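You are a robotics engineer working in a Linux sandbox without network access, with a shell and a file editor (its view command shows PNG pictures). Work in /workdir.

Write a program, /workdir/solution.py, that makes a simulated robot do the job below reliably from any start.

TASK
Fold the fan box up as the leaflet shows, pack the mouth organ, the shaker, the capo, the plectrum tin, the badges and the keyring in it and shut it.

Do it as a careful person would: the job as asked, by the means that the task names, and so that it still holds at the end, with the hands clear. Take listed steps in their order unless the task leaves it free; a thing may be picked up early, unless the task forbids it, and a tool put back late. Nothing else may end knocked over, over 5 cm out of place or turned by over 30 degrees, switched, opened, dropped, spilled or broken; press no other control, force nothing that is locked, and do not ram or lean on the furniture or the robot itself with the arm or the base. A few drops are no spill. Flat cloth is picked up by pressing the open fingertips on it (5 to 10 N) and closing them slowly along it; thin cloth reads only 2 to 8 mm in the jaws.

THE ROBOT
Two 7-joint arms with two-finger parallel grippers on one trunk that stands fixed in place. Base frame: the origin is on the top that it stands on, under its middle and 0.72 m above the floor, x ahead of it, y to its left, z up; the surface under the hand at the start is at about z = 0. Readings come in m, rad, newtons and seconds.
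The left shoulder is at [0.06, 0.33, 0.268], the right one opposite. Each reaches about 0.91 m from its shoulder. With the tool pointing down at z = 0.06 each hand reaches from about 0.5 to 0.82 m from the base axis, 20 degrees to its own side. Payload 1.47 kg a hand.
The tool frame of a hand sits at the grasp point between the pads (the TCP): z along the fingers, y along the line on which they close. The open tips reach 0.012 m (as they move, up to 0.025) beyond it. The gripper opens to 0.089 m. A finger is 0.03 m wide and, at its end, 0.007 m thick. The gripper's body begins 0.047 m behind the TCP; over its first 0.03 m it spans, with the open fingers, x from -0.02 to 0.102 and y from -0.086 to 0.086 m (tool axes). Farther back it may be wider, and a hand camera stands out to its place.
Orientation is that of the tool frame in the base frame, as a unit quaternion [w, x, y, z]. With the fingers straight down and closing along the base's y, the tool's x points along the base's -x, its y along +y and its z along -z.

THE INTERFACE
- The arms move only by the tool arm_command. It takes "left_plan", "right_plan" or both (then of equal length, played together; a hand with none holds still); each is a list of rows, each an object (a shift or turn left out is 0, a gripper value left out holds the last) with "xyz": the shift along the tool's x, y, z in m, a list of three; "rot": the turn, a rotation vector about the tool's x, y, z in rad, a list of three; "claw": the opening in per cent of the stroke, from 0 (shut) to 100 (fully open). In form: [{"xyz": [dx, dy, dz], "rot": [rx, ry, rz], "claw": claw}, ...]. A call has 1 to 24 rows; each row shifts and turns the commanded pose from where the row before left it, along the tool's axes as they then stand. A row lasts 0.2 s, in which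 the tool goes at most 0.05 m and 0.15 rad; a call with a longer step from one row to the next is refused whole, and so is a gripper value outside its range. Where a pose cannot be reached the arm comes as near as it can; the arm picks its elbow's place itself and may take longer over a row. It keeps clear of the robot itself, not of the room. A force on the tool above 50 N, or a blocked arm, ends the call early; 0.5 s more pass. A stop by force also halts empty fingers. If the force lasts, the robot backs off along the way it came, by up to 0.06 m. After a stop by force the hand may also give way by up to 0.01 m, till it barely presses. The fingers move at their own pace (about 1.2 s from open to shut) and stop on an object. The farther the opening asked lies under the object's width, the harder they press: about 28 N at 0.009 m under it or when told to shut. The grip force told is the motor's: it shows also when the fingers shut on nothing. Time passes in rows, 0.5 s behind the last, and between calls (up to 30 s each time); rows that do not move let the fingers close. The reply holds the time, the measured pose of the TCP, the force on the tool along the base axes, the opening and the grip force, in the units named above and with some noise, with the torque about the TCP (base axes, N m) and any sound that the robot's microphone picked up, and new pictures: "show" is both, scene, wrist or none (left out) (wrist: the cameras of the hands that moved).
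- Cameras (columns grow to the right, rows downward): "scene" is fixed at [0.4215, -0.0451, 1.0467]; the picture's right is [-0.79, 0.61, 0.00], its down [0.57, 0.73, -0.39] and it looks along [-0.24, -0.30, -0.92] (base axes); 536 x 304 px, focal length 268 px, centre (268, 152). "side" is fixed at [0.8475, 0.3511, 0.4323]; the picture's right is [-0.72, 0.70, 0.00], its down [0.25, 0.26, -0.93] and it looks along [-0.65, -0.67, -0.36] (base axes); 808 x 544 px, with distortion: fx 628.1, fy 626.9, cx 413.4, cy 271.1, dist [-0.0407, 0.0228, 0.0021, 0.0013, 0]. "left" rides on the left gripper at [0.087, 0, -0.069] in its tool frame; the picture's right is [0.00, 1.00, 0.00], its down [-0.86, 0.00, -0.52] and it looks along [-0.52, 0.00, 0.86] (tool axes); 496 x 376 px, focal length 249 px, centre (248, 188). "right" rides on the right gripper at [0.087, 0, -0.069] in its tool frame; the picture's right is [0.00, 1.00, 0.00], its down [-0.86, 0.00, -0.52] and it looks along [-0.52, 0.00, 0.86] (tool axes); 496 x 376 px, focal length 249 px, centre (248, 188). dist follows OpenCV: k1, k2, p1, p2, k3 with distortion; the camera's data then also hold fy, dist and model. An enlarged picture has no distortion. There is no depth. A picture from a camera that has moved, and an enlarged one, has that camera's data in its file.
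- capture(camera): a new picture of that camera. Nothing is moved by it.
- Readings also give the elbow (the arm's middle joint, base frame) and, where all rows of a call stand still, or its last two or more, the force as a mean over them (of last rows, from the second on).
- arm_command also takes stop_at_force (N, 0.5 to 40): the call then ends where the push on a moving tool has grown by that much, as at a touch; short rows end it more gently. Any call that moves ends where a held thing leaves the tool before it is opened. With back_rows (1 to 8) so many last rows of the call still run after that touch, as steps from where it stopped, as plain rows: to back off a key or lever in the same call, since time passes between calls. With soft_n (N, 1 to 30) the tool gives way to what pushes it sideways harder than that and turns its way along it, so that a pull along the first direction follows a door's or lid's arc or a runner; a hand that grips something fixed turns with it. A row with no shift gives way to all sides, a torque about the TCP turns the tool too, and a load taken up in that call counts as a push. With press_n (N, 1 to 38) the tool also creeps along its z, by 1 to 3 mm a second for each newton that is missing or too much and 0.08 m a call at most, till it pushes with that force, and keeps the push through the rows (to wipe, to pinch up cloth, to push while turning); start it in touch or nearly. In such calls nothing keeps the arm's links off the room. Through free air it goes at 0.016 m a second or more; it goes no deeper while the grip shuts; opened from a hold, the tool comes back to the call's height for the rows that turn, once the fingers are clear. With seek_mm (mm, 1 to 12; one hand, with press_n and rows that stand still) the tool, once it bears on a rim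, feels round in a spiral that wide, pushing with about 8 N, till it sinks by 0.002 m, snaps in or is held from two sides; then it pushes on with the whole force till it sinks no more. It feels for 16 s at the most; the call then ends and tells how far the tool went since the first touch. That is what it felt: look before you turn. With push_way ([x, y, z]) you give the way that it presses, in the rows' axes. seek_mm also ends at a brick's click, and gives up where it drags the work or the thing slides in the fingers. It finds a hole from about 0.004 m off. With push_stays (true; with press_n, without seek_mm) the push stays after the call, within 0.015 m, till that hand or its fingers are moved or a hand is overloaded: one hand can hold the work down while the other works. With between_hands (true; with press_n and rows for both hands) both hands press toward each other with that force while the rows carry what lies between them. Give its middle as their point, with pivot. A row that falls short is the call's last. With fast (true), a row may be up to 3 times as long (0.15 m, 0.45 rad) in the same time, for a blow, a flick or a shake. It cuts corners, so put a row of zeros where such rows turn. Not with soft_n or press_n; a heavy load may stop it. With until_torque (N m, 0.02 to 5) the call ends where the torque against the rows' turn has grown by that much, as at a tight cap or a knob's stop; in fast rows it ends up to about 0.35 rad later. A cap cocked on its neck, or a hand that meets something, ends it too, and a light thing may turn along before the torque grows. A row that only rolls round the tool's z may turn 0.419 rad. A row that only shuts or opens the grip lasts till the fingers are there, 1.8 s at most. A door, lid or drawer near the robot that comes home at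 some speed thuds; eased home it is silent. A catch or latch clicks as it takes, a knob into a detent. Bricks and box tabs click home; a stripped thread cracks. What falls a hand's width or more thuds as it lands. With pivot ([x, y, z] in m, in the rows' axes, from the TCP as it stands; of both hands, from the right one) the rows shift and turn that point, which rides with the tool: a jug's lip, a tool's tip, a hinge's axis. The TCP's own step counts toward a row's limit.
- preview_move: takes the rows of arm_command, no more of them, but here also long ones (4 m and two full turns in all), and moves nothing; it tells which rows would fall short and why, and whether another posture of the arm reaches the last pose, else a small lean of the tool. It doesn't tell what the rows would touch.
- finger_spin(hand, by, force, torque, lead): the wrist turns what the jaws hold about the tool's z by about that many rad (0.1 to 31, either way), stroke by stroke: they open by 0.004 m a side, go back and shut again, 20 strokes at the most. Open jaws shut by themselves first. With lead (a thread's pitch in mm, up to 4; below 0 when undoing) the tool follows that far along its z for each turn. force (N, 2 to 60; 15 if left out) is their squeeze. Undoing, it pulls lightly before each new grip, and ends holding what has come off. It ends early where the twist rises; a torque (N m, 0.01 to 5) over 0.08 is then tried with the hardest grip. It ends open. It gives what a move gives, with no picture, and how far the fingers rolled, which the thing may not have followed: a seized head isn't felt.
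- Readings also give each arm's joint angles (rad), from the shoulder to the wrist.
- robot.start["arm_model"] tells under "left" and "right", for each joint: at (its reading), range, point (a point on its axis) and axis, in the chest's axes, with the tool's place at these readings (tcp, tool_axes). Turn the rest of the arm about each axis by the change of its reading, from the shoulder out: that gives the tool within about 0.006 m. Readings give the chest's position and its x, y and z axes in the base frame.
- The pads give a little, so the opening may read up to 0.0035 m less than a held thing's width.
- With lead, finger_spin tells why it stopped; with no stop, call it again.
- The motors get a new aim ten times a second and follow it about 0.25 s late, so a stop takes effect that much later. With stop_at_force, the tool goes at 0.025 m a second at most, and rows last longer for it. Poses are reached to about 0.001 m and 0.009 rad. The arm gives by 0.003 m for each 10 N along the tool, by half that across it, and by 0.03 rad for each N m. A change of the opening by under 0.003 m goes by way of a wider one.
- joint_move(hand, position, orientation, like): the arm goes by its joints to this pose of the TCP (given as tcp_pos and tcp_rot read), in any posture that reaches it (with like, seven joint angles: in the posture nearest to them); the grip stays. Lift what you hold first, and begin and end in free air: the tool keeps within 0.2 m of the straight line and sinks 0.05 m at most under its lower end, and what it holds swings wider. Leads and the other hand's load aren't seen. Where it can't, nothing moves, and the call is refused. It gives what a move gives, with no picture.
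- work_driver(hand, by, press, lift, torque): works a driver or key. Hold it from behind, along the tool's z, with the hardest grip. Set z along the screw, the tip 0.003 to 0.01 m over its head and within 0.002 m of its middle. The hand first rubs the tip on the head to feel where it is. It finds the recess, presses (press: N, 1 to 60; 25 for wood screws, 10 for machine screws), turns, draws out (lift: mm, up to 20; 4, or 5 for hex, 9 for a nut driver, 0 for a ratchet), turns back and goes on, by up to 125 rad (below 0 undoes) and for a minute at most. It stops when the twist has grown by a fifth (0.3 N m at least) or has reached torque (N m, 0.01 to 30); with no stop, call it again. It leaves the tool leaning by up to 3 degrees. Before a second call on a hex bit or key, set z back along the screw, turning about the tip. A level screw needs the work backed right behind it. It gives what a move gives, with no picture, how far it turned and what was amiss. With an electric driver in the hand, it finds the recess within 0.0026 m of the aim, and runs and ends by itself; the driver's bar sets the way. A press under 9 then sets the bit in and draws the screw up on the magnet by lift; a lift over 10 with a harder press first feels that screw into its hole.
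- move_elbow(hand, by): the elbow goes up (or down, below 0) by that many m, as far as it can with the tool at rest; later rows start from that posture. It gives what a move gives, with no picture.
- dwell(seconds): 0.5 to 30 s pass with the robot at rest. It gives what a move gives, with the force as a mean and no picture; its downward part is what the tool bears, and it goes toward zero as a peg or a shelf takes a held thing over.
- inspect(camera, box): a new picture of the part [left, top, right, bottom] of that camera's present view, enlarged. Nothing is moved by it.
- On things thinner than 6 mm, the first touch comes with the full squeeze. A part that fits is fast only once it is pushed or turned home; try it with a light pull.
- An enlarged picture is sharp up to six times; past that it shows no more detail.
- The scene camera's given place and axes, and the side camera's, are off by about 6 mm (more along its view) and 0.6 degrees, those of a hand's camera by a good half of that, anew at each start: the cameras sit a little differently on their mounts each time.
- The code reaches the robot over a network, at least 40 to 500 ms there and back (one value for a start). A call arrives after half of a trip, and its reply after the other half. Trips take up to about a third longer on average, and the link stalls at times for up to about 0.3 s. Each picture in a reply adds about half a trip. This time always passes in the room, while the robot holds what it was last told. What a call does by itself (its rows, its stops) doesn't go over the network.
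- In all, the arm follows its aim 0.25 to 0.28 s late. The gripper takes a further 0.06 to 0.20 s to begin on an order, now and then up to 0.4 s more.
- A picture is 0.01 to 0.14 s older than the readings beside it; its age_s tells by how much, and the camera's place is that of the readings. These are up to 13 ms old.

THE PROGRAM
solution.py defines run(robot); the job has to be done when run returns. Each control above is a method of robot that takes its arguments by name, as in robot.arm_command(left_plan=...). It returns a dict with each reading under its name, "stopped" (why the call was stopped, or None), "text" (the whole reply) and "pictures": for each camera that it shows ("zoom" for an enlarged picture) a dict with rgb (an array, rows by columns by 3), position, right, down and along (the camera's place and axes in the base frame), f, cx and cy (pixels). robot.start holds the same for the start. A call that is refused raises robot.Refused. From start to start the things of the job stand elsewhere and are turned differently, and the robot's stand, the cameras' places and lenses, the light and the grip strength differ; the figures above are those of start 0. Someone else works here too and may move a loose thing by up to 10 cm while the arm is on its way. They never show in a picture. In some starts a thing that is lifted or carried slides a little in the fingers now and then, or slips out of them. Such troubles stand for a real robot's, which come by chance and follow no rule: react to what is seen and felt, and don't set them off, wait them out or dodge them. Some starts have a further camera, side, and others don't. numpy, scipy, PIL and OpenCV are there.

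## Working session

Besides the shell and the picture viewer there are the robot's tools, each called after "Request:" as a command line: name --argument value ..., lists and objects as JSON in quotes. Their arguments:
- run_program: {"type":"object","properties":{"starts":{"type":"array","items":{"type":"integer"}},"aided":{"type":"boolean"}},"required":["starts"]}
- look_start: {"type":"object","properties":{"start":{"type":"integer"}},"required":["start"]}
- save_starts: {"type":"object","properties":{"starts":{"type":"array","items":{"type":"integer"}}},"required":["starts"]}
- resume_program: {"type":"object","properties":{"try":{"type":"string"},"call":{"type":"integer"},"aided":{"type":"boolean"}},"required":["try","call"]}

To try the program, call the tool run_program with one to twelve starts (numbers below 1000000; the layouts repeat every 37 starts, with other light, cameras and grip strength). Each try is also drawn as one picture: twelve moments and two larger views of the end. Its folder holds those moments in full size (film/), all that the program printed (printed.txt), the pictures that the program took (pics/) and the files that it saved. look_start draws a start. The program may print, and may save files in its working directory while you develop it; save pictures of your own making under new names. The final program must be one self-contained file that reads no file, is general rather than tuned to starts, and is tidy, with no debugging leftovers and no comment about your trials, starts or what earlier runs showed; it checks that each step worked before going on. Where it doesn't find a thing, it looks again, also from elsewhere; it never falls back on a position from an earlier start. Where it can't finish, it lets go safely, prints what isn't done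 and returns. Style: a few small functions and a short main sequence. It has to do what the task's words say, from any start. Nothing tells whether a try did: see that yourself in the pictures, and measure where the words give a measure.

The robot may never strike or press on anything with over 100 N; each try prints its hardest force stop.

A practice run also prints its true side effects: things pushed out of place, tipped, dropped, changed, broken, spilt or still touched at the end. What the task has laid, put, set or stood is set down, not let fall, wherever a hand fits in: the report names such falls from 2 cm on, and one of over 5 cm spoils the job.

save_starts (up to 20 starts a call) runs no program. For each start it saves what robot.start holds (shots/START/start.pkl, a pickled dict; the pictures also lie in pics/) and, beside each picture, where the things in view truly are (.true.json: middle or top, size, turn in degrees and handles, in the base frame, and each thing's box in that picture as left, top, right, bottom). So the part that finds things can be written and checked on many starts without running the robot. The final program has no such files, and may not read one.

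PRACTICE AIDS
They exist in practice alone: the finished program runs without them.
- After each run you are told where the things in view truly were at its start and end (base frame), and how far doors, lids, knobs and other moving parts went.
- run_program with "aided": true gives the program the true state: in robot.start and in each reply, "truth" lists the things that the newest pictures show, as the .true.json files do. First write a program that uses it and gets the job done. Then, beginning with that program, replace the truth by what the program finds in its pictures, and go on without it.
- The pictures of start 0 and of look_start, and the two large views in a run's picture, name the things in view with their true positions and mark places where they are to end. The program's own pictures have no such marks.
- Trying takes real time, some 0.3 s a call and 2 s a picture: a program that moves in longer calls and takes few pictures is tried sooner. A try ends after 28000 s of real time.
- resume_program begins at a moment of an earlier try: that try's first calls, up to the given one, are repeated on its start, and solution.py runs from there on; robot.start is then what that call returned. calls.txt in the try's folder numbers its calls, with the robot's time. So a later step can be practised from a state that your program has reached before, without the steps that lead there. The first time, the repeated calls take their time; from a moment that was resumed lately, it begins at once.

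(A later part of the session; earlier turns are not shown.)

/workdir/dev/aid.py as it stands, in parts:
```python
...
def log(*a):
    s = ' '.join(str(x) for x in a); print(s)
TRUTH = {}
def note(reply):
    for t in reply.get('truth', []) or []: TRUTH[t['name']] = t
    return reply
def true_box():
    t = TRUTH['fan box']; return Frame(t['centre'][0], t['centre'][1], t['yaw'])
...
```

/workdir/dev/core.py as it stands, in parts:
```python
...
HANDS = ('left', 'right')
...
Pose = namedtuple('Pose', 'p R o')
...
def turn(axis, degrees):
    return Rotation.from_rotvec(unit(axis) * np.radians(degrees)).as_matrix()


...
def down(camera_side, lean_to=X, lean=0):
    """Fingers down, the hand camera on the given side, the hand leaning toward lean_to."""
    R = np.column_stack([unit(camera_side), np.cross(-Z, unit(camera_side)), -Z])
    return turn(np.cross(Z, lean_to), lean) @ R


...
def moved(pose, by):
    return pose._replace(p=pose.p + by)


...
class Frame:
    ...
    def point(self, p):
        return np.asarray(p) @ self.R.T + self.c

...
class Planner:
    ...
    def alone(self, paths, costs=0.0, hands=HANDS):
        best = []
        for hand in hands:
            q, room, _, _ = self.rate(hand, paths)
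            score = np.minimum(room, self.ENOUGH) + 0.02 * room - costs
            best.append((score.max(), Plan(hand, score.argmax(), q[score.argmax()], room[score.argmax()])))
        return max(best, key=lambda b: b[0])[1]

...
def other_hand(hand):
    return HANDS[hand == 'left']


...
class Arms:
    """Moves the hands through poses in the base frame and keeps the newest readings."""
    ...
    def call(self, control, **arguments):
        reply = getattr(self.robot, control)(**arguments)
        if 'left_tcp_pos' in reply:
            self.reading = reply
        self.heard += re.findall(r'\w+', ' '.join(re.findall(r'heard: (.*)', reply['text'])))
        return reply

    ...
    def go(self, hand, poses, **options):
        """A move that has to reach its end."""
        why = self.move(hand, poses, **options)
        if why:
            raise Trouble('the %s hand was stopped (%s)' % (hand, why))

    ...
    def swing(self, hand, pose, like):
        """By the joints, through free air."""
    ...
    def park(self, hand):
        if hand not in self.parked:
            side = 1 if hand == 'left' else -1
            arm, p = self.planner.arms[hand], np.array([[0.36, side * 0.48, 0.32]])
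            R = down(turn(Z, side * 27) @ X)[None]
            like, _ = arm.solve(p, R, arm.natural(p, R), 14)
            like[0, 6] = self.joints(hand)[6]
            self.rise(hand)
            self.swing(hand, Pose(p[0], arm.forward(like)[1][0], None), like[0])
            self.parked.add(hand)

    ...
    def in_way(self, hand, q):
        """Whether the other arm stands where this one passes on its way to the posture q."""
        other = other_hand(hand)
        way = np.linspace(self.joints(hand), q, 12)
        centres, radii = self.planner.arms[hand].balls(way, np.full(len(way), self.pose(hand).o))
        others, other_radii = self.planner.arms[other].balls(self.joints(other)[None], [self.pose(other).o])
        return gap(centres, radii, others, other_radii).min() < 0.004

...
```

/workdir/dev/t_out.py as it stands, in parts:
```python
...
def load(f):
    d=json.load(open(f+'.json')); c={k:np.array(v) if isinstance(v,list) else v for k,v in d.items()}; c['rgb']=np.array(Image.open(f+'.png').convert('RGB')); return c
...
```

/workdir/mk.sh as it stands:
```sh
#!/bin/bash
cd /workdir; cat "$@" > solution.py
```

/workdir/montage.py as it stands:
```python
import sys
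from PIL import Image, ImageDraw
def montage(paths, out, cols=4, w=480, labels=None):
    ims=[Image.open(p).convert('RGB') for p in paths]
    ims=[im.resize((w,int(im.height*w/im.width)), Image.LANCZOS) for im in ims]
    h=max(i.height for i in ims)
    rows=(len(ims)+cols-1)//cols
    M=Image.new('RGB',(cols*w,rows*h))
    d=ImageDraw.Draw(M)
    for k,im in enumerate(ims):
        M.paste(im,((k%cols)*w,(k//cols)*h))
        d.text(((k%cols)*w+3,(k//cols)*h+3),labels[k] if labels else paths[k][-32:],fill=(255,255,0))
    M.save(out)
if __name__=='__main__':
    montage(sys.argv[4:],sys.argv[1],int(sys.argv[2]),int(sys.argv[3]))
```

View /workdir/pics/m.png

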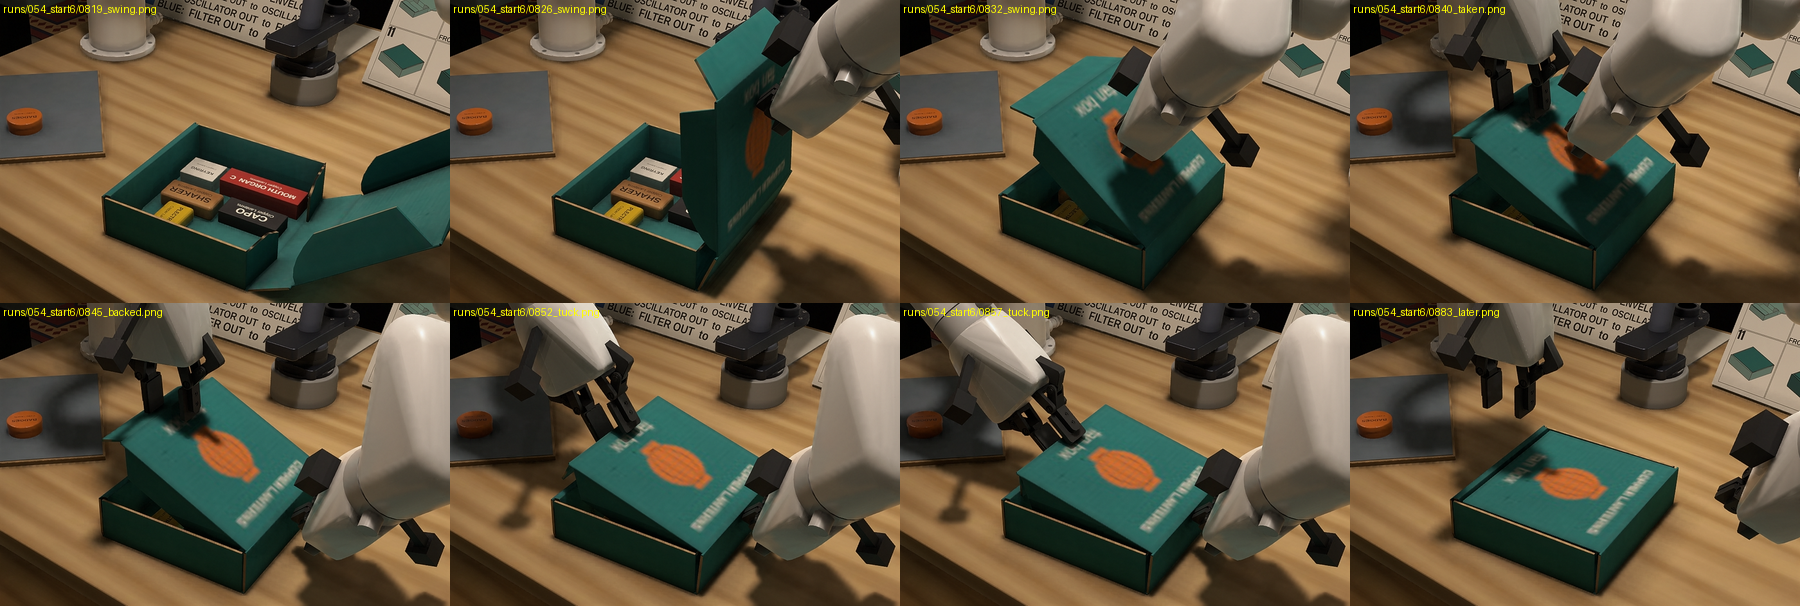

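```bash
cd /workdir && mkdir -p keep && cp dev/core.py dev/fold.py dev/pack.py dev/shut.py keep/ && ls shots/4/pics shots/18/pics && python montage.py pics/m.png 4 480 $(for n in 0 9 11 18 4 10 15 19 2 8 13 17; do ls shots/$n/pics/*scene.png; done)
```

```text
shots/18/pics:
000_left.json
000_left.png
000_left.true.json
000_right.json
000_right.png
000_right.true.json
000_scene.json
000_scene.png
000_scene.true.json
000_side.json
000_side.png
000_side.true.json

shots/4/pics:
000_left.json
000_left.png
000_left.true.json
000_right.json
000_right.png
000_right.true.json
000_scene.json
000_scene.png
000_scene.true.json
000_side.json
000_side.png
000_side.true.json
```

View /workdir/pics/m.png

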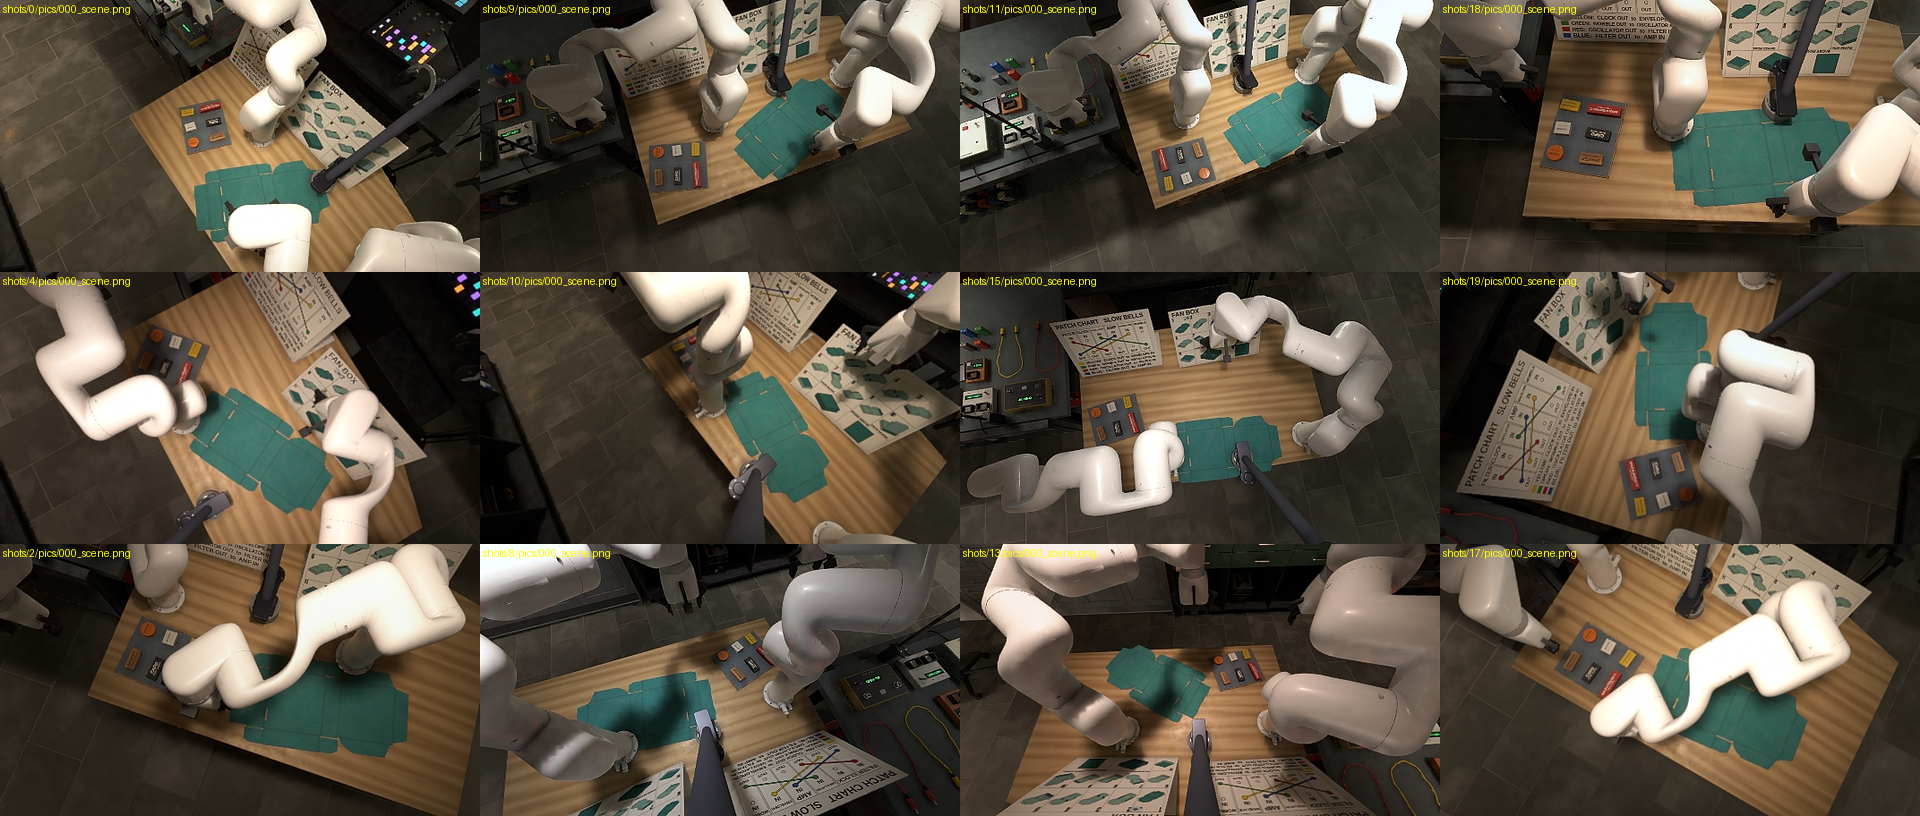

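```bash
cd /workdir && cat shots/4/pics/000_left.json; python - <<'E'
import pickle,numpy as np
for n in (0,4,10,15,19,2):
    st=pickle.load(open('shots/%d/start.pkl'%n,'rb'))
    print(n, st['left_tcp_pos'], st['right_tcp_pos'], [(k, round(p['f'],1), p['cx'],p['cy'], p['rgb'].shape[:2]) for k,p in st['pictures'].items()])
print(st['pictures']['left'].keys())
from scipy.spatial.transform import Rotation
for n in (0,4,10,15):
  st=pickle.load(open('shots/%d/start.pkl'%n,'rb'))
  for h in ('left','right'):
    w,x,y,z=st[h+'_tcp_rot']; R=Rotation.from_quat([x,y,z,w]).as_matrix(); p=st['pictures'][h]
    print(n,h,((np.array(p['position'])-st[h+'_tcp_pos'])@R).round(4),(np.array(p['along'])@R).round(4),(np.array(p['right'])@R).round(4))
E
```

```text
{"position": [-0.0176, 0.7309, 0.4131], "right": [-0.0015, 1.0, 0.0009], "down": [0.8561, 0.0009, 0.5167], "along": [0.5167, 0.0016, -0.8561], "f": 249.4, "cx": 248.0, "cy": 188.0, "age_s": 0.049}0 [0.3887, -0.0487, 0.3164] [0.0684, -0.7305, 0.3435] [('scene', 268.1, 268.0, 152.0, (304, 536)), ('right', 249.4, 248.0, 188.0, (376, 496)), ('left', 249.4, 248.0, 188.0, (376, 496)), ('side', 628.1, 413.4, 271.1, (544, 808))]
4 [0.0682, 0.7303, 0.3435] [0.4566, 0.0764, 0.2494] [('scene', 336.2, 268.0, 152.0, (304, 536)), ('right', 249.4, 248.0, 188.0, (376, 496)), ('left', 249.4, 248.0, 188.0, (376, 496)), ('side', 650.7, 413.4, 271.1, (544, 808))]
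10 [0.0687, 0.7304, 0.2859] [0.4621, 0.0279, 0.2982] [('scene', 211.2, 268.0, 152.0, (304, 536)), ('right', 249.4, 248.0, 188.0, (376, 496)), ('left', 249.4, 248.0, 188.0, (376, 496)), ('side', 675.9, 413.4, 271.1, (544, 808))]
15 [0.0686, 0.7301, 0.2739] [0.4613, 0.0358, 0.2668] [('scene', 255.3, 268.0, 152.0, (304, 536)), ('right', 249.4, 248.0, 188.0, (376, 496)), ('left', 249.4, 248.0, 188.0, (376, 496)), ('side', 676.8, 413.4, 271.1, (544, 808))]
19 [0.0682, 0.7303, 0.2989] [0.3841, 0.0752, 0.312] [('scene', 333.5, 268.0, 152.0, (304, 536)), ('right', 249.4, 248.0, 188.0, (376, 496)), ('left', 249.4, 248.0, 188.0, (376, 496)), ('side', 710.1, 413.4, 271.1, (544, 808))]
2 [0.3888, -0.0473, 0.3117] [0.3487, -0.4668, 0.3434] [('scene', 401.8, 268.0, 152.0, (304, 536)), ('right', 249.4, 248.0, 188.0, (376, 496)), ('left', 249.4, 248.0, 188.0, (376, 496)), ('side', 566.3, 413.4, 271.1, (544, 808))]
dict_keys(['position', 'right', 'down', 'along', 'f', 'cx', 'cy', 'age_s', 'rgb'])
0 left [ 0.0869  0.0011 -0.0694] [-0.5158 -0.001   0.8567] [-1.2e-03  1.0e+00  4.0e-04]
0 right [ 0.0863  0.0005 -0.0695] [-0.5156 -0.0012  0.8568] [-1.4e-03  1.0e+00  5.0e-04]
4 left [ 0.0858  0.0006 -0.0696] [-0.5167  0.0016  0.8561] [ 1.5e-03  1.0e+00 -9.0e-04]
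4 right [ 0.086   0.     -0.0693] [-0.5165  0.0013  0.8563] [ 1.4e-03  1.0e+00 -7.0e-04]
10 left [ 0.0866  0.0009 -0.0694] [-0.5172 -0.002   0.8559] [-6.e-04  1.e+00  2.e-03]
10 right [ 0.0863  0.0001 -0.0692] [-0.5173 -0.0022  0.8558] [-0.0011  1.      0.0019]
15 left [ 0.088   0.0001 -0.0697] [-0.517  -0.0011  0.856 ] [-1.2e-03  1.0e+00  6.0e-04]
15 right [ 0.0865  0.0004 -0.0683] [-5.171e-01 -7.000e-04  8.560e-01] [3.e-04 1.e+00 9.e-04]
```

```bash
cd /workdir && cat > dev/e30.py <<'E'
import pickle, time
LENS = np.array([0.087, 0, -0.069])
def view_poses(target, distance, headings=range(0, 360, 45), tilts=(0, 15, 30)):
    poses = []
    for heading in headings:
        side = turn(Z, heading) @ X
        for t in tilts:
            R = down(side, -side, 31 - t)
            ray = R @ turn(Y, -38) @ Z
            poses.append(Pose(target - ray * distance - R @ LENS, R, None))
    return poses
SHOTS = []
def shoot(arms, hand, poses, tag, costs=0.0):
    plan = arms.planner.alone([[p._replace(o=0.0888)] for p in poses], costs, [hand])
    log(tag, hand, plan.index, round(plan.room, 3))
    if plan.room < 0.005: return
    if arms.in_way(hand, plan.q): arms.park(other_hand(hand))
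    arms.swing(hand, poses[plan.index], plan.q)
    r = arms.call('capture', camera=hand)
    SHOTS.append(dict(tag=tag, hand=hand, pic=r['pictures'][hand], truth=r.get('truth'), reading={k: v for k, v in arms.reading.items() if k not in ('pictures', 'truth')}))
def run(robot):
    t0 = time.time(); arms = Arms(robot); note(robot.start)
    for h in HANDS: arms.go(h, moved(arms.aim[h], Z * (0.38 - arms.aim[h].p[2])), step=0.04)
    for h in HANDS: arms.park(h)
    for h, s in (('left', 1), ('right', -1)):
        for y in (0.48, 0.12):
            shoot(arms, h, view_poses(np.array([0.3, s * y, 0]), 0.5, tilts=(0,)), 'survey')
        arms.park(h)
    for s in SHOTS: note(s)
    box = true_box(); board = np.array(TRUTH['gift board']['centre'])
    for h in HANDS:
        for k, hs in enumerate((range(0, 120, 20), range(120, 240, 20), range(240, 360, 20))):
            shoot(arms, h, view_poses(box.point([0, 0.07, 0]), 0.33, hs), 'blank')
        if (board[1] > 0) == (h == 'left'): shoot(arms, h, view_poses(board, 0.27), 'board', np.tile([0, 0.002, 0.006], 8))
        arms.park(h)
    pickle.dump(dict(shots=SHOTS, start=robot.start), open('shots.pkl', 'wb')); log(time.time() - t0)
E
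sed -i 's/np.array(\[\[0.36, side \* 0.48, 0.32\]\])/np.array([[0.33, side * 0.48, 0.36]])/' dev/core.py
./mk.sh dev/core.py dev/aid.py dev/e30.py
```

```text
(no output)
```

Request:
run_program --starts '[0,2,4,8,10,11,15,18]' --aided true

```text
start 0: the program ran to its end; ended at 64 s after 30 calls; force stops 0; side effects: none; picture: runs/055_start0/film.png
truly, at the start (base frame, m): fan box middle [0.315, -0.147, 0.002], turned 61.0 degrees; mouth organ middle [0.172, -0.589, 0.019], turned -21.0 degrees; fan box inside top [0.313, -0.146, 0.003], turned 61.0 degrees; shaker middle [0.235, -0.442, 0.018], turned -20.0 degrees; capo middle [0.204, -0.515, 0.017], turned -25.0 degrees; plectrum tin middle [0.274, -0.632, 0.016], turned -26.0 degrees; badges middle [0.336, -0.485, 0.017], turned -23.0 degrees; keyring middle [0.305, -0.558, 0.018], turned -19.0 degrees; lead tester power switch middle [0.025, -0.928, 0.122], turned to -0.0 degrees (shut 0.0, open 50.0); fan box right side middle [0.374, -0.04, 0.002], turned to 0.0 degrees (shut 90.0, open 0.0); fan box right front ear middle [0.477, -0.097, 0.002], turned to -0.0 degrees (shut 90.0, open 0.0); fan box right back ear middle [0.272, 0.017, 0.002], turned to 0.0 degrees (shut 90.0, open 0.0); fan box front wall middle [0.417, -0.204, 0.002], turned to -0.0 degrees (shut 90.0, open 0.0); fan box wall top middle [0.443, -0.218, 0.002], turned to -0.0 degrees (shut 90.0, open 0.0); fan box back wall middle [0.212, -0.09, 0.002], turned to -0.0 degrees (shut 90.0, open 0.0); fan box inner wall middle [0.468, -0.231, 0.002], turned to 0.0 degrees (shut 90.0, open 0.0)
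truly, at the end (base frame, m): fan box middle [0.315, -0.147, 0.002], turned 61.0 degrees; mouth organ middle [0.172, -0.589, 0.019], turned -21.0 degrees; fan box inside top [0.313, -0.146, 0.003], turned 61.0 degrees; shaker middle [0.235, -0.442, 0.018], turned -20.0 degrees; capo middle [0.204, -0.515, 0.017], turned -25.0 degrees; plectrum tin middle [0.274, -0.632, 0.016], turned -26.0 degrees; badges middle [0.336, -0.485, 0.017], turned -23.0 degrees; keyring middle [0.305, -0.558, 0.018], turned -19.0 degrees; gift board middle [0.245, -0.533, 0.004], turned -23.0 degrees; fan box left front ear middle [0.359, -0.31, 0.002], turned to -0.0 degrees (shut 90.0, open 0.0); fan box left side middle [0.256, -0.254, 0.002], turned to 0.0 degrees (shut 90.0, open 0.0)
truly, parts that move: lead tester power switch turns from 0 (shut) to 50 (open) degrees: -0 at the start, -0 to -0 on the way, -0 at the end; fan box right side turns from 90 (shut) to 0 (open) degrees: 0 at the start, 0 to 0 on the way, 0 at the end; fan box right front ear turns from 90 (shut) to 0 (open) degrees: -0 at the start, -0 to -0 on the way, -0 at the end; fan box right back ear turns from 90 (shut) to 0 (open) degrees: 0 at the start, 0 to 0 on the way, 0 at the end; fan box front wall turns from 90 (shut) to 0 (open) degrees: -0 at the start, -0 to -0 on the way, -0 at the end; fan box wall top turns from 90 (shut) to 0 (open) degrees: -0 at the start, -0 to -0 on the way, -0 at the end; fan box back wall turns from 90 (shut) to 0 (open) degrees: -0 at the start, -0 to -0 on the way, -0 at the end; fan box inner wall turns from 90 (shut) to 0 (open) degrees: 0 at the start, 0 to 0 on the way, 0 at the end
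survey left 3 0.125
survey left 7 0.12
survey right 5 0.125
survey right 1 0.12
blank left 14 0.115
blank left 15 0.103
blank left 16 0.097
blank right 2 0.118
blank right 6 0.121
blank right 17 0.119
board right 3 0.089
53.22472596168518

start 2: the program ran to its end; ended at 63 s after 30 calls; force stops 0; side effects: none; picture: runs/055_start2/film.png
truly, at the start (base frame, m): fan box middle [0.267, 0.189, 0.002], turned 11.0 degrees; mouth organ middle [0.315, -0.187, 0.019], turned 178.0 degrees; fan box inside top [0.266, 0.19, 0.003], turned 11.0 degrees; shaker middle [0.304, -0.346, 0.018], turned 179.0 degrees; capo middle [0.31, -0.267, 0.017], turned 174.0 degrees; plectrum tin middle [0.205, -0.179, 0.016], turned 173.0 degrees; badges middle [0.194, -0.339, 0.017], turned 176.0 degrees; keyring middle [0.2, -0.259, 0.018], turned -180.0 degrees; fan box inner wall middle [0.299, 0.017, 0.002], turned to 0.0 degrees (shut 90.0, open 0.0); fan box wall top middle [0.293, 0.045, 0.002], turned to -0.0 degrees (shut 90.0, open 0.0); fan box right front ear middle [0.408, 0.096, 0.002], turned to -0.0 degrees (shut 90.0, open 0.0); fan box front wall middle [0.288, 0.073, 0.002], turned to -0.0 degrees (shut 90.0, open 0.0); fan box left front ear middle [0.168, 0.051, 0.002], turned to -0.0 degrees (shut 90.0, open 0.0); gift board middle [0.265, -0.264, 0.004], turned 176.0 degrees; fan box right side middle [0.387, 0.211, 0.002], turned to 0.0 degrees (shut 90.0, open 0.0); fan box left side middle [0.147, 0.166, 0.002], turned to 0.0 degrees (shut 90.0, open 0.0)
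truly, at the end (base frame, m): fan box middle [0.267, 0.189, 0.002], turned 11.0 degrees; mouth organ middle [0.315, -0.187, 0.019], turned 178.0 degrees; fan box inside top [0.266, 0.19, 0.003], turned 11.0 degrees; shaker middle [0.304, -0.346, 0.018], turned 179.0 degrees; capo middle [0.31, -0.267, 0.017], turned 174.0 degrees; plectrum tin middle [0.205, -0.179, 0.016], turned 173.0 degrees; badges middle [0.194, -0.339, 0.017], turned 176.0 degrees; keyring middle [0.2, -0.259, 0.018], turned -180.0 degrees; fan box right lid wing middle [0.334, 0.438, 0.002], turned to 0.0 degrees (shut 90.0, open 0.0); fan box lid middle [0.225, 0.414, 0.002], turned to 0.0 degrees (shut 90.0, open 0.0); fan box lid flap middle [0.205, 0.52, 0.002], turned to 0.0 degrees (shut 90.0, open 0.0); fan box right back ear middle [0.365, 0.326, 0.002], turned to 0.0 degrees (shut 90.0, open 0.0); fan box back wall middle [0.245, 0.304, 0.002], turned to -0.0 degrees (shut 90.0, open 0.0); gift board middle [0.265, -0.264, 0.004], turned 176.0 degrees; fan box left lid wing middle [0.114, 0.397, 0.002], turned to 0.0 degrees (shut 90.0, open 0.0)
truly, parts that move: fan box inner wall turns from 90 (shut) to 0 (open) degrees: 0 at the start, 0 to 0 on the way, 0 at the end; fan box wall top turns from 90 (shut) to 0 (open) degrees: -0 at the start, -0 to -0 on the way, -0 at the end; fan box right front ear turns from 90 (shut) to 0 (open) degrees: -0 at the start, -0 to -0 on the way, -0 at the end; fan box front wall turns from 90 (shut) to 0 (open) degrees: -0 at the start, -0 to -0 on the way, -0 at the end; fan box left front ear turns from 90 (shut) to 0 (open) degrees: -0 at the start, -0 to -0 on the way, -0 at the end; fan box right side turns from 90 (shut) to 0 (open)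 degrees: 0 at the start, 0 to 0 on the way, 0 at the end; fan box left side turns from 90 (shut) to 0 (open) degrees: 0 at the start, 0 to 0 on the way, 0 at the end; fan box right lid wing turns from 90 (shut) to 0 (open) degrees: 0 at the start, 0 to 0 on the way, 0 at the end
survey left 3 0.125
survey left 7 0.12
survey right 5 0.125
survey right 1 0.12
blank left 2 0.098
blank left 12 0.054
blank left 17 0.101
blank right 4 0.054
blank right 0 0.041
blank right 8 0.091
board right 9 0.072
47.120601177215576

start 4: the program ran to its end; ended at 71 s after 30 calls; force stops 0; side effects: none; picture: runs/055_start4/film.png
truly, at the start (base frame, m): fan box middle [0.215, 0.153, 0.002], turned -154.0 degrees; mouth organ middle [0.14, 0.469, 0.019], turned 42.0 degrees; fan box inside top [0.216, 0.151, 0.003], turned -154.0 degrees; shaker middle [0.038, 0.592, 0.018], turned 43.0 degrees; capo middle [0.089, 0.531, 0.017], turned 38.0 degrees; plectrum tin middle [0.225, 0.54, 0.016], turned 37.0 degrees; badges middle [0.122, 0.663, 0.017], turned 40.0 degrees; keyring middle [0.173, 0.601, 0.018], turned 44.0 degrees; box leaflet middle [0.56, 0.038, 0.133], turned -81.0 degrees; fan box left back ear middle [0.376, 0.102, 0.002], turned to 0.0 degrees (shut 90.0, open 0.0); fan box left lid wing middle [0.419, -0.006, 0.002], turned to 0.0 degrees (shut 90.0, open 0.0); fan box left side middle [0.325, 0.207, 0.002], turned to 0.0 degrees (shut 90.0, open 0.0); fan box lid middle [0.317, -0.053, 0.002], turned to 0.0 degrees (shut 90.0, open 0.0); fan box back wall middle [0.267, 0.048, 0.002], turned to -0.0 degrees (shut 90.0, open 0.0); fan box lid flap middle [0.364, -0.149, 0.002], turned to 0.0 degrees (shut 90.0, open 0.0);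 gift board middle [0.123, 0.56, 0.004], turned 40.0 degrees
truly, at the end (base frame, m): fan box middle [0.215, 0.153, 0.002], turned -154.0 degrees; mouth organ middle [0.14, 0.469, 0.019], turned 42.0 degrees; fan box inside top [0.216, 0.151, 0.003], turned -154.0 degrees; shaker middle [0.038, 0.592, 0.018], turned 43.0 degrees; capo middle [0.089, 0.531, 0.017], turned 38.0 degrees; plectrum tin middle [0.225, 0.54, 0.016], turned 37.0 degrees; badges middle [0.122, 0.663, 0.017], turned 40.0 degrees; keyring middle [0.173, 0.601, 0.018], turned 44.0 degrees; fan box left front ear middle [0.273, 0.312, 0.002], turned to -0.0 degrees (shut 90.0, open 0.0); patch chart middle [0.629, 0.52, 0.133], turned -90.0 degrees; gift board middle [0.123, 0.56, 0.004], turned 40.0 degrees; fan box inner wall middle [0.138, 0.309, 0.002], turned to 0.0 degrees (shut 90.0, open 0.0); fan box wall top middle [0.151, 0.284, 0.002], turned to -0.0 degrees (shut 90.0, open 0.0)
truly, parts that move: fan box left back ear turns from 90 (shut) to 0 (open) degrees: 0 at the start, 0 to 0 on the way, 0 at the end; fan box left lid wing turns from 90 (shut) to 0 (open) degrees: 0 at the start, 0 to 0 on the way, 0 at the end; fan box left side turns from 90 (shut) to 0 (open) degrees: 0 at the start, 0 to 0 on the way, 0 at the end; fan box lid turns from 90 (shut) to 0 (open) degrees: 0 at the start, 0 to 0 on the way, 0 at the end; fan box back wall turns from 90 (shut) to 0 (open) degrees: -0 at the start, -0 to -0 on the way, -0 at the end; fan box lid flap turns from 90 (shut) to 0 (open) degrees: 0 at the start, 0 to 0 on the way, 0 at the end; fan box left front ear turns from 90 (shut) to 0 (open) degrees: -0 at the start, -0 to -0 on the way, -0 at the end; fan box inner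 wall turns from 90 (shut) to 0 (open) degrees: 0 at the start, 0 to 0 on the way, 0 at the end
survey left 3 0.124
survey left 7 0.12
survey right 5 0.124
survey right 1 0.12
blank left 5 0.12
blank left 12 0.126
blank left 17 0.114
board left 21 0.085
blank right 1 0.102
blank right 3 0.107
blank right 8 0.118
55.918051958084106

start 8: the program ran to its end; ended at 55 s after 30 calls; force stops 0; side effects: none; picture: runs/055_start8/film.png
truly, at the start (base frame, m): fan box middle [0.159, 0.137, 0.002], turned -7.0 degrees; mouth organ middle [0.244, -0.353, 0.019], turned 18.0 degrees; fan box inside top [0.159, 0.139, 0.003], turned -7.0 degrees; shaker middle [0.199, -0.2, 0.018], turned 19.0 degrees; capo middle [0.222, -0.277, 0.017], turned 14.0 degrees; plectrum tin middle [0.35, -0.323, 0.016], turned 13.0 degrees; badges middle [0.305, -0.169, 0.017], turned 16.0 degrees; keyring middle [0.327, -0.246, 0.018], turned 20.0 degrees; fan box right front ear middle [0.266, 0.006, 0.002], turned to -0.0 degrees (shut 90.0, open 0.0); fan box right side middle [0.28, 0.122, 0.002], turned to 0.0 degrees (shut 90.0, open 0.0); gift board middle [0.265, -0.264, 0.004], turned 16.0 degrees; fan box inner wall middle [0.138, -0.036, 0.002], turned to 0.0 degrees (shut 90.0, open 0.0); fan box wall top middle [0.141, -0.008, 0.002], turned to -0.0 degrees (shut 90.0, open 0.0); fan box front wall middle [0.145, 0.021, 0.002], turned to -0.0 degrees (shut 90.0, open 0.0); fan box right back ear middle [0.294, 0.238, 0.002], turned to 0.0 degrees (shut 90.0, open 0.0)
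truly, at the end (base frame, m): fan box middle [0.159, 0.137, 0.002], turned -7.0 degrees; mouth organ middle [0.244, -0.353, 0.019], turned 18.0 degrees; fan box inside top [0.159, 0.139, 0.003], turned -7.0 degrees; shaker middle [0.199, -0.2, 0.018], turned 19.0 degrees; capo middle [0.222, -0.277, 0.017], turned 14.0 degrees; plectrum tin middle [0.35, -0.323, 0.016], turned 13.0 degrees; badges middle [0.305, -0.169, 0.017], turned 16.0 degrees; keyring middle [0.327, -0.246, 0.018], turned 20.0 degrees; fan box right lid wing middle [0.299, 0.355, 0.002], turned to 0.0 degrees (shut 90.0, open 0.0); fan box lid flap middle [0.2, 0.472, 0.002], turned to 0.0 degrees (shut 90.0, open 0.0); fan box lid middle [0.187, 0.365, 0.002], turned to 0.0 degrees (shut 90.0, open 0.0); gift board middle [0.265, -0.264, 0.004], turned 16.0 degrees; fan box right back ear middle [0.294, 0.238, 0.002], turned to 0.0 degrees (shut 90.0, open 0.0); fan box left lid wing middle [0.076, 0.382, 0.002], turned to 0.0 degrees (shut 90.0, open 0.0)
truly, parts that move: fan box right front ear turns from 90 (shut) to 0 (open) degrees: -0 at the start, -0 to -0 on the way, -0 at the end; fan box right side turns from 90 (shut) to 0 (open) degrees: 0 at the start, 0 to 0 on the way, 0 at the end; fan box inner wall turns from 90 (shut) to 0 (open) degrees: 0 at the start, 0 to 0 on the way, 0 at the end; fan box wall top turns from 90 (shut) to 0 (open) degrees: -0 at the start, -0 to -0 on the way, -0 at the end; fan box front wall turns from 90 (shut) to 0 (open) degrees: -0 at the start, -0 to -0 on the way, -0 at the end; fan box right back ear turns from 90 (shut) to 0 (open) degrees: 0 at the start, 0 to 0 on the way, 0 at the end; fan box right lid wing turns from 90 (shut) to 0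 (open) degrees: 0 at the start, 0 to 0 on the way, 0 at the end; fan box lid flap turns from 90 (shut) to 0 (open) degrees: 0 at the start, 0 to 0 on the way, 0 at the end
survey left 3 0.124
survey left 7 0.12
survey right 5 0.125
survey right 1 0.12
blank left 2 0.066
blank left 17 0.027
blank left 14 0.077
blank right 2 0.068
blank right 17 0.006
blank right 14 0.084
board right 9 0.073
45.50937461853027

start 10: the program ran to its end; ended at 72 s after 30 calls; force stops 0; side effects: none; picture: runs/055_start10/film.png
truly, at the start (base frame, m): fan box middle [0.21, 0.159, 0.002], turned 166.0 degrees; mouth organ middle [0.23, 0.663, 0.019], turned 174.0 degrees; fan box inside top [0.21, 0.157, 0.003], turned 166.0 degrees; shaker middle [0.207, 0.505, 0.018], turned 175.0 degrees; capo middle [0.219, 0.584, 0.017], turned 170.0 degrees; plectrum tin middle [0.122, 0.679, 0.016], turned 169.0 degrees; badges middle [0.098, 0.521, 0.017], turned 172.0 degrees; keyring middle [0.11, 0.6, 0.018], turned 176.0 degrees; box leaflet middle [0.504, -0.025, 0.133], turned -90.0 degrees; gift board middle [0.174, 0.591, 0.004], turned 172.0 degrees; fan box left back ear middle [0.3, 0.016, 0.002], turned to 0.0 degrees (shut 90.0, open 0.0); fan box left side middle [0.329, 0.13, 0.002], turned to 0.0 degrees (shut 90.0, open 0.0); fan box left lid wing middle [0.263, -0.094, 0.002], turned to 0.0 degrees (shut 90.0, open 0.0); fan box left front ear middle [0.357, 0.244, 0.002], turned to -0.0 degrees (shut 90.0, open 0.0); fan box back wall middle [0.182, 0.045, 0.002], turned to -0.0 degrees (shut 90.0, open 0.0); lead tester power switch middle [0.426, 0.878, 0.122], turned to -0.0 degrees (shut 0.0, open 50.0)
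truly, at the end (base frame, m): fan box middle [0.21, 0.159, 0.002], turned 166.0 degrees; mouth organ middle [0.23, 0.663, 0.019], turned 174.0 degrees; fan box inside top [0.21, 0.157, 0.003], turned 166.0 degrees; shaker middle [0.207, 0.505, 0.018], turned 175.0 degrees; capo middle [0.219, 0.584, 0.017], turned 170.0 degrees; plectrum tin middle [0.122, 0.679, 0.016], turned 169.0 degrees; badges middle [0.098, 0.521, 0.017], turned 172.0 degrees; keyring middle [0.11, 0.6, 0.018], turned 176.0 degrees; fan box inner wall middle [0.252, 0.328, 0.002], turned to -0.0 degrees (shut 90.0, open 0.0); patch chart middle [0.629, 0.52, 0.133], turned -90.0 degrees; gift board middle [0.174, 0.591, 0.004], turned 172.0 degrees; fan box wall top middle [0.245, 0.301, 0.002], turned to -0.0 degrees (shut 90.0, open 0.0); fan box front wall middle [0.238, 0.273, 0.002], turned to -0.0 degrees (shut 90.0, open 0.0); fan box left front ear middle [0.357, 0.244, 0.002], turned to -0.0 degrees (shut 90.0, open 0.0)
truly, parts that move: fan box left back ear turns from 90 (shut) to 0 (open) degrees: 0 at the start, 0 to 0 on the way, 0 at the end; fan box left side turns from 90 (shut) to 0 (open) degrees: 0 at the start, 0 to 0 on the way, 0 at the end; fan box left lid wing turns from 90 (shut) to 0 (open) degrees: 0 at the start, 0 to 0 on the way, 0 at the end; fan box left front ear turns from 90 (shut) to 0 (open) degrees: -0 at the start, -0 to -0 on the way, -0 at the end; fan box back wall turns from 90 (shut) to 0 (open) degrees: -0 at the start, -0 to -0 on the way, -0 at the end; lead tester power switch turns from 0 (shut) to 50 (open) degrees: -0 at the start, -0 to -0 on the way, -0 at the end; fan box lid turns from 90 (shut) to 0 (open) degrees: 0 at the start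, 0 to 0 on the way, 0 at the end; fan box inner wall turns from 90 (shut) to 0 (open) degrees: -0 at the start, -0 to -0 on the way, -0 at the end
survey left 3 0.124
survey left 7 0.12
survey right 5 0.125
survey right 1 0.12
blank left 2 0.115
blank left 9 0.103
blank left 17 0.119
board left 21 0.107
blank right 1 0.104
blank right 6 0.105
blank right 11 0.118
56.87089204788208

start 11: the program ran to its end; ended at 65 s after 30 calls; force stops 0; side effects: none; picture: runs/055_start11/film.png
truly, at the start (base frame, m): fan box middle [0.255, 0.014, 0.002], turned 9.0 degrees; mouth organ middle [0.225, -0.502, 0.019], turned -3.0 degrees; fan box inside top [0.254, 0.016, 0.003], turned 9.0 degrees; shaker middle [0.24, -0.343, 0.018], turned -2.0 degrees; capo middle [0.232, -0.422, 0.017], turned -7.0 degrees; plectrum tin middle [0.334, -0.512, 0.016], turned -8.0 degrees; badges middle [0.349, -0.353, 0.017], turned -5.0 degrees; keyring middle [0.342, -0.433, 0.018], turned -1.0 degrees; lead tester power switch middle [-0.075, -0.728, 0.122], turned to -0.0 degrees (shut 0.0, open 50.0); lead tester test button middle [-0.13, -0.8, 0.113], slid to -0.0 (shut 0.0, open 0.002); fan box right front ear middle [0.394, -0.082, 0.002], turned to -0.0 degrees (shut 90.0, open 0.0); fan box right side middle [0.375, 0.034, 0.002], turned to 0.0 degrees (shut 90.0, open 0.0); fan box right back ear middle [0.356, 0.149, 0.002], turned to 0.0 degrees (shut 90.0, open 0.0); fan box front wall middle [0.273, -0.102, 0.002], turned to -0.0 degrees (shut 90.0, open 0.0); fan box wall top middle [0.278, -0.13, 0.002], turned to -0.0 degrees (shut 90.0, open 0.0); fan box inner wall middle [0.283, -0.158, 0.002], turned to 0.0 degrees (shut 90.0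, open 0.0)
truly, at the end (base frame, m): fan box middle [0.255, 0.014, 0.002], turned 9.0 degrees; mouth organ middle [0.225, -0.502, 0.019], turned -3.0 degrees; fan box inside top [0.254, 0.016, 0.003], turned 9.0 degrees; shaker middle [0.24, -0.343, 0.018], turned -2.0 degrees; capo middle [0.232, -0.422, 0.017], turned -7.0 degrees; plectrum tin middle [0.334, -0.512, 0.016], turned -8.0 degrees; badges middle [0.349, -0.353, 0.017], turned -5.0 degrees; keyring middle [0.342, -0.433, 0.018], turned -1.0 degrees; gift board middle [0.277, -0.427, 0.004], turned -5.0 degrees; fan box lid flap middle [0.201, 0.347, 0.002], turned to 0.0 degrees (shut 90.0, open 0.0); fan box right lid wing middle [0.328, 0.262, 0.002], turned to 0.0 degrees (shut 90.0, open 0.0); fan box lid middle [0.218, 0.241, 0.002], turned to 0.0 degrees (shut 90.0, open 0.0)
truly, parts that move: lead tester power switch turns from 0 (shut) to 50 (open) degrees: -0 at the start, -0 to -0 on the way, -0 at the end; lead tester test button slides from 0 (shut) to 2 (open) mm: -0 at the start, -0 to -0 on the way, -0 at the end; fan box right front ear turns from 90 (shut) to 0 (open) degrees: -0 at the start, -0 to -0 on the way, -0 at the end; fan box right side turns from 90 (shut) to 0 (open) degrees: 0 at the start, 0 to 0 on the way, 0 at the end; fan box right back ear turns from 90 (shut) to 0 (open) degrees: 0 at the start, 0 to 0 on the way, 0 at the end; fan box front wall turns from 90 (shut) to 0 (open) degrees: -0 at the start, -0 to -0 on the way, -0 at the end; fan box wall top turns from 90 (shut) to 0 (open) degrees: -0 at the start, -0 to -0 on the way, -0 at the end; fan box inner wall turns from 90 (shut) to 0 (open) degrees: 0 at the start, 0 to 0 on the way, 0 at the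 end
survey left 3 0.124
survey left 7 0.12
survey right 5 0.124
survey right 1 0.12
blank left 5 0.12
blank left 12 0.125
blank left 17 0.113
blank right 1 0.103
blank right 3 0.108
blank right 8 0.119
board right 6 0.09
52.29879927635193

start 15: the program ran to its end; ended at 57 s after 30 calls; force stops 0; side effects: none; picture: runs/055_start15/film.png
truly, at the start (base frame, m): fan box middle [0.068, 0.158, 0.002], turned 177.0 degrees; mouth organ middle [0.25, 0.491, 0.019], turned 11.0 degrees; fan box inside top [0.067, 0.156, 0.003], turned 177.0 degrees; shaker middle [0.224, 0.649, 0.018], turned 12.0 degrees; capo middle [0.237, 0.57, 0.017], turned 7.0 degrees; plectrum tin middle [0.358, 0.509, 0.016], turned 6.0 degrees; badges middle [0.332, 0.667, 0.017], turned 9.0 degrees; keyring middle [0.345, 0.588, 0.018], turned 13.0 degrees; box leaflet middle [0.603, 0.017, 0.133], turned -89.0 degrees; gift board middle [0.281, 0.578, 0.004], turned 9.0 degrees; fan box left back ear middle [0.183, 0.035, 0.002], turned to 0.0 degrees (shut 90.0, open 0.0); fan box left side middle [0.19, 0.151, 0.002], turned to 0.0 degrees (shut 90.0, open 0.0); fan box left lid wing middle [0.167, -0.081, 0.002], turned to 0.0 degrees (shut 90.0, open 0.0); lead tester power switch middle [0.426, 0.878, 0.122], turned to -0.0 degrees (shut 0.0, open 50.0); fan box left front ear middle [0.195, 0.269, 0.002], turned to -0.0 degrees (shut 90.0, open 0.0)
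truly, at the end (base frame, m): fan box middle [0.068, 0.158, 0.002], turned 177.0 degrees; mouth organ middle [0.25, 0.491, 0.019], turned 11.0 degrees; fan box inside top [0.067, 0.156, 0.003], turned 177.0 degrees; shaker middle [0.224, 0.649, 0.018], turned 12.0 degrees; capo middle [0.237, 0.57, 0.017], turned 7.0 degrees; plectrum tin middle [0.358, 0.509, 0.016], turned 6.0 degrees; badges middle [0.332, 0.667, 0.017], turned 9.0 degrees; keyring middle [0.345, 0.588, 0.018], turned 13.0 degrees; gift board middle [0.281, 0.578, 0.004], turned 9.0 degrees; patch chart middle [0.629, 0.52, 0.133], turned -90.0 degrees; fan box left front ear middle [0.195, 0.269, 0.002], turned to -0.0 degrees (shut 90.0, open 0.0)
truly, parts that move: fan box left back ear turns from 90 (shut) to 0 (open) degrees: 0 at the start, 0 to 0 on the way, 0 at the end; fan box left side turns from 90 (shut) to 0 (open) degrees: 0 at the start, 0 to 0 on the way, 0 at the end; fan box left lid wing turns from 90 (shut) to 0 (open) degrees: 0 at the start, 0 to 0 on the way, 0 at the end; lead tester power switch turns from 0 (shut) to 50 (open) degrees: -0 at the start, -0 to -0 on the way, -0 at the end; fan box left front ear turns from 90 (shut) to 0 (open) degrees: -0 at the start, -0 to -0 on the way, -0 at the end; fan box back wall turns from 90 (shut) to 0 (open) degrees: -0 at the start, -0 to -0 on the way, -0 at the end; fan box lid turns from 90 (shut) to 0 (open) degrees: 0 at the start, 0 to 0 on the way, 0 at the end; fan box front wall turns from 90 (shut) to 0 (open) degrees: -0 at the start, -0 to -0 on the way, -0 at the end
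survey left 3 0.124
survey left 7 0.12
survey right 5 0.124
survey right 1 0.12
blank left 2 0.075
blank left 8 0.043
blank left 17 0.08
board left 21 0.122
blank right 2 0.07
blank right 12 0.03
blank right 17 0.08
45.888944149017334

start 18: the program ran to its end; ended at 66 s after 30 calls; force stops 0; side effects: none; picture: runs/055_start18/film.png
truly, at the start (base frame, m): fan box middle [0.163, -0.13, 0.002], turned 7.0 degrees; mouth organ middle [0.034, -0.544, 0.019], turned -96.0 degrees; fan box inside top [0.162, -0.129, 0.003], turned 7.0 degrees; shaker middle [0.192, -0.567, 0.018], turned -95.0 degrees; capo middle [0.113, -0.556, 0.017], turned -100.0 degrees; plectrum tin middle [0.018, -0.653, 0.016], turned -101.0 degrees; badges middle [0.176, -0.676, 0.017], turned -98.0 degrees; keyring middle [0.097, -0.664, 0.018], turned -94.0 degrees; lead tester power switch middle [-0.125, -0.878, 0.122], turned to -0.0 degrees (shut 0.0, open 50.0); gift board middle [0.107, -0.6, 0.004], turned -98.0 degrees; fan box right side middle [0.284, -0.116, 0.002], turned to 0.0 degrees (shut 90.0, open 0.0); fan box right back ear middle [0.27, 0.0, 0.002], turned to 0.0 degrees (shut 90.0, open 0.0); fan box right front ear middle [0.297, -0.233, 0.002], turned to -0.0 degrees (shut 90.0, open 0.0); fan box right lid wing middle [0.247, 0.114, 0.002], turned to 0.0 degrees (shut 90.0, open 0.0); fan box back wall middle [0.149, -0.014, 0.002], turned to -0.0 degrees (shut 90.0, open 0.0); fan box front wall middle [0.176, -0.247, 0.002], turned to -0.0 degrees (shut 90.0, open 0.0)
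truly, at the end (base frame, m): fan box middle [0.163, -0.13, 0.002], turned 7.0 degrees; mouth organ middle [0.034, -0.544, 0.019], turned -96.0 degrees; fan box inside top [0.162, -0.129, 0.003], turned 7.0 degrees; shaker middle [0.192, -0.567, 0.018], turned -95.0 degrees; capo middle [0.113, -0.556, 0.017], turned -100.0 degrees; plectrum tin middle [0.018, -0.653, 0.016], turned -101.0 degrees; badges middle [0.176, -0.676, 0.017], turned -98.0 degrees; keyring middle [0.097, -0.664, 0.018], turned -94.0 degrees; fan box inner wall middle [0.183, -0.304, 0.002], turned to -0.0 degrees (shut 90.0, open 0.0); fan box right front ear middle [0.297, -0.233, 0.002], turned to -0.0 degrees (shut 90.0, open 0.0); gift board middle [0.107, -0.6, 0.004], turned -98.0 degrees; fan box wall top middle [0.18, -0.275, 0.002], turned to -0.0 degrees (shut 90.0, open 0.0)
truly, parts that move: lead tester power switch turns from 0 (shut) to 50 (open) degrees: -0 at the start, -0 to -0 on the way, -0 at the end; fan box right side turns from 90 (shut) to 0 (open) degrees: 0 at the start, 0 to 0 on the way, 0 at the end; fan box right back ear turns from 90 (shut) to 0 (open) degrees: 0 at the start, 0 to 0 on the way, 0 at the end; fan box right front ear turns from 90 (shut) to 0 (open) degrees: -0 at the start, -0 to -0 on the way, -0 at the end; fan box right lid wing turns from 90 (shut) to 0 (open) degrees: 0 at the start, 0 to 0 on the way, 0 at the end; fan box back wall turns from 90 (shut) to 0 (open) degrees: -0 at the start, -0 to -0 on the way, -0 at the end; fan box front wall turns from 90 (shut) to 0 (open) degrees: -0 at the start, -0 to -0 on the way, -0 at the end; fan box inner wall turns from 90 (shut) to 0 (open) degrees: -0 at the start, -0 to -0 on the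 way, -0 at the end
survey left 3 0.125
survey left 7 0.12
survey right 5 0.124
survey right 1 0.12
blank left 8 0.119
blank left 9 0.084
blank left 17 0.102
blank right 5 0.119
blank right 9 0.084
blank right 17 0.095
board right 12 0.098
47.95238184928894
```

```bash
ls /workdir/runs | tail -8
```

```text
055_start0
055_start10
055_start11
055_start15
055_start18
055_start2
055_start4
055_start8
```

```bash
cd /workdir
mkdir -p pics/s && python - <<'E'
import pickle, numpy as np
from PIL import Image
rows=[]
for n in (4,18,8):
    S=pickle.load(open('runs/055_start%d/shots.pkl'%n,'rb'))['shots']
    ims=[s['pic']['rgb'] for s in S if s['tag']=='survey']
    rows.append(np.hstack(ims))
S=pickle.load(open('runs/055_start8/shots.pkl','rb'))['shots']
rows.append(np.hstack([s['pic']['rgb'] for s in S if s['tag']=='blank'][1:5]))
Image.fromarray(np.vstack(rows)).save('pics/m.png')
ims=[]
for n in (0,2,4,8,10,11,15,18):
    S=pickle.load(open('runs/055_start%d/shots.pkl'%n,'rb'))['shots']
    ims+= [s['pic']['rgb'] for s in S if s['tag']=='board']
Image.fromarray(np.vstack([np.hstack(ims[:4]),np.hstack(ims[4:])])).save('pics/m2.png')
for s in S:
    for t in s['truth']:
        if t['name'] in('box leaflet','patch chart'): print(t); break
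E
```

```text
(no output)
```

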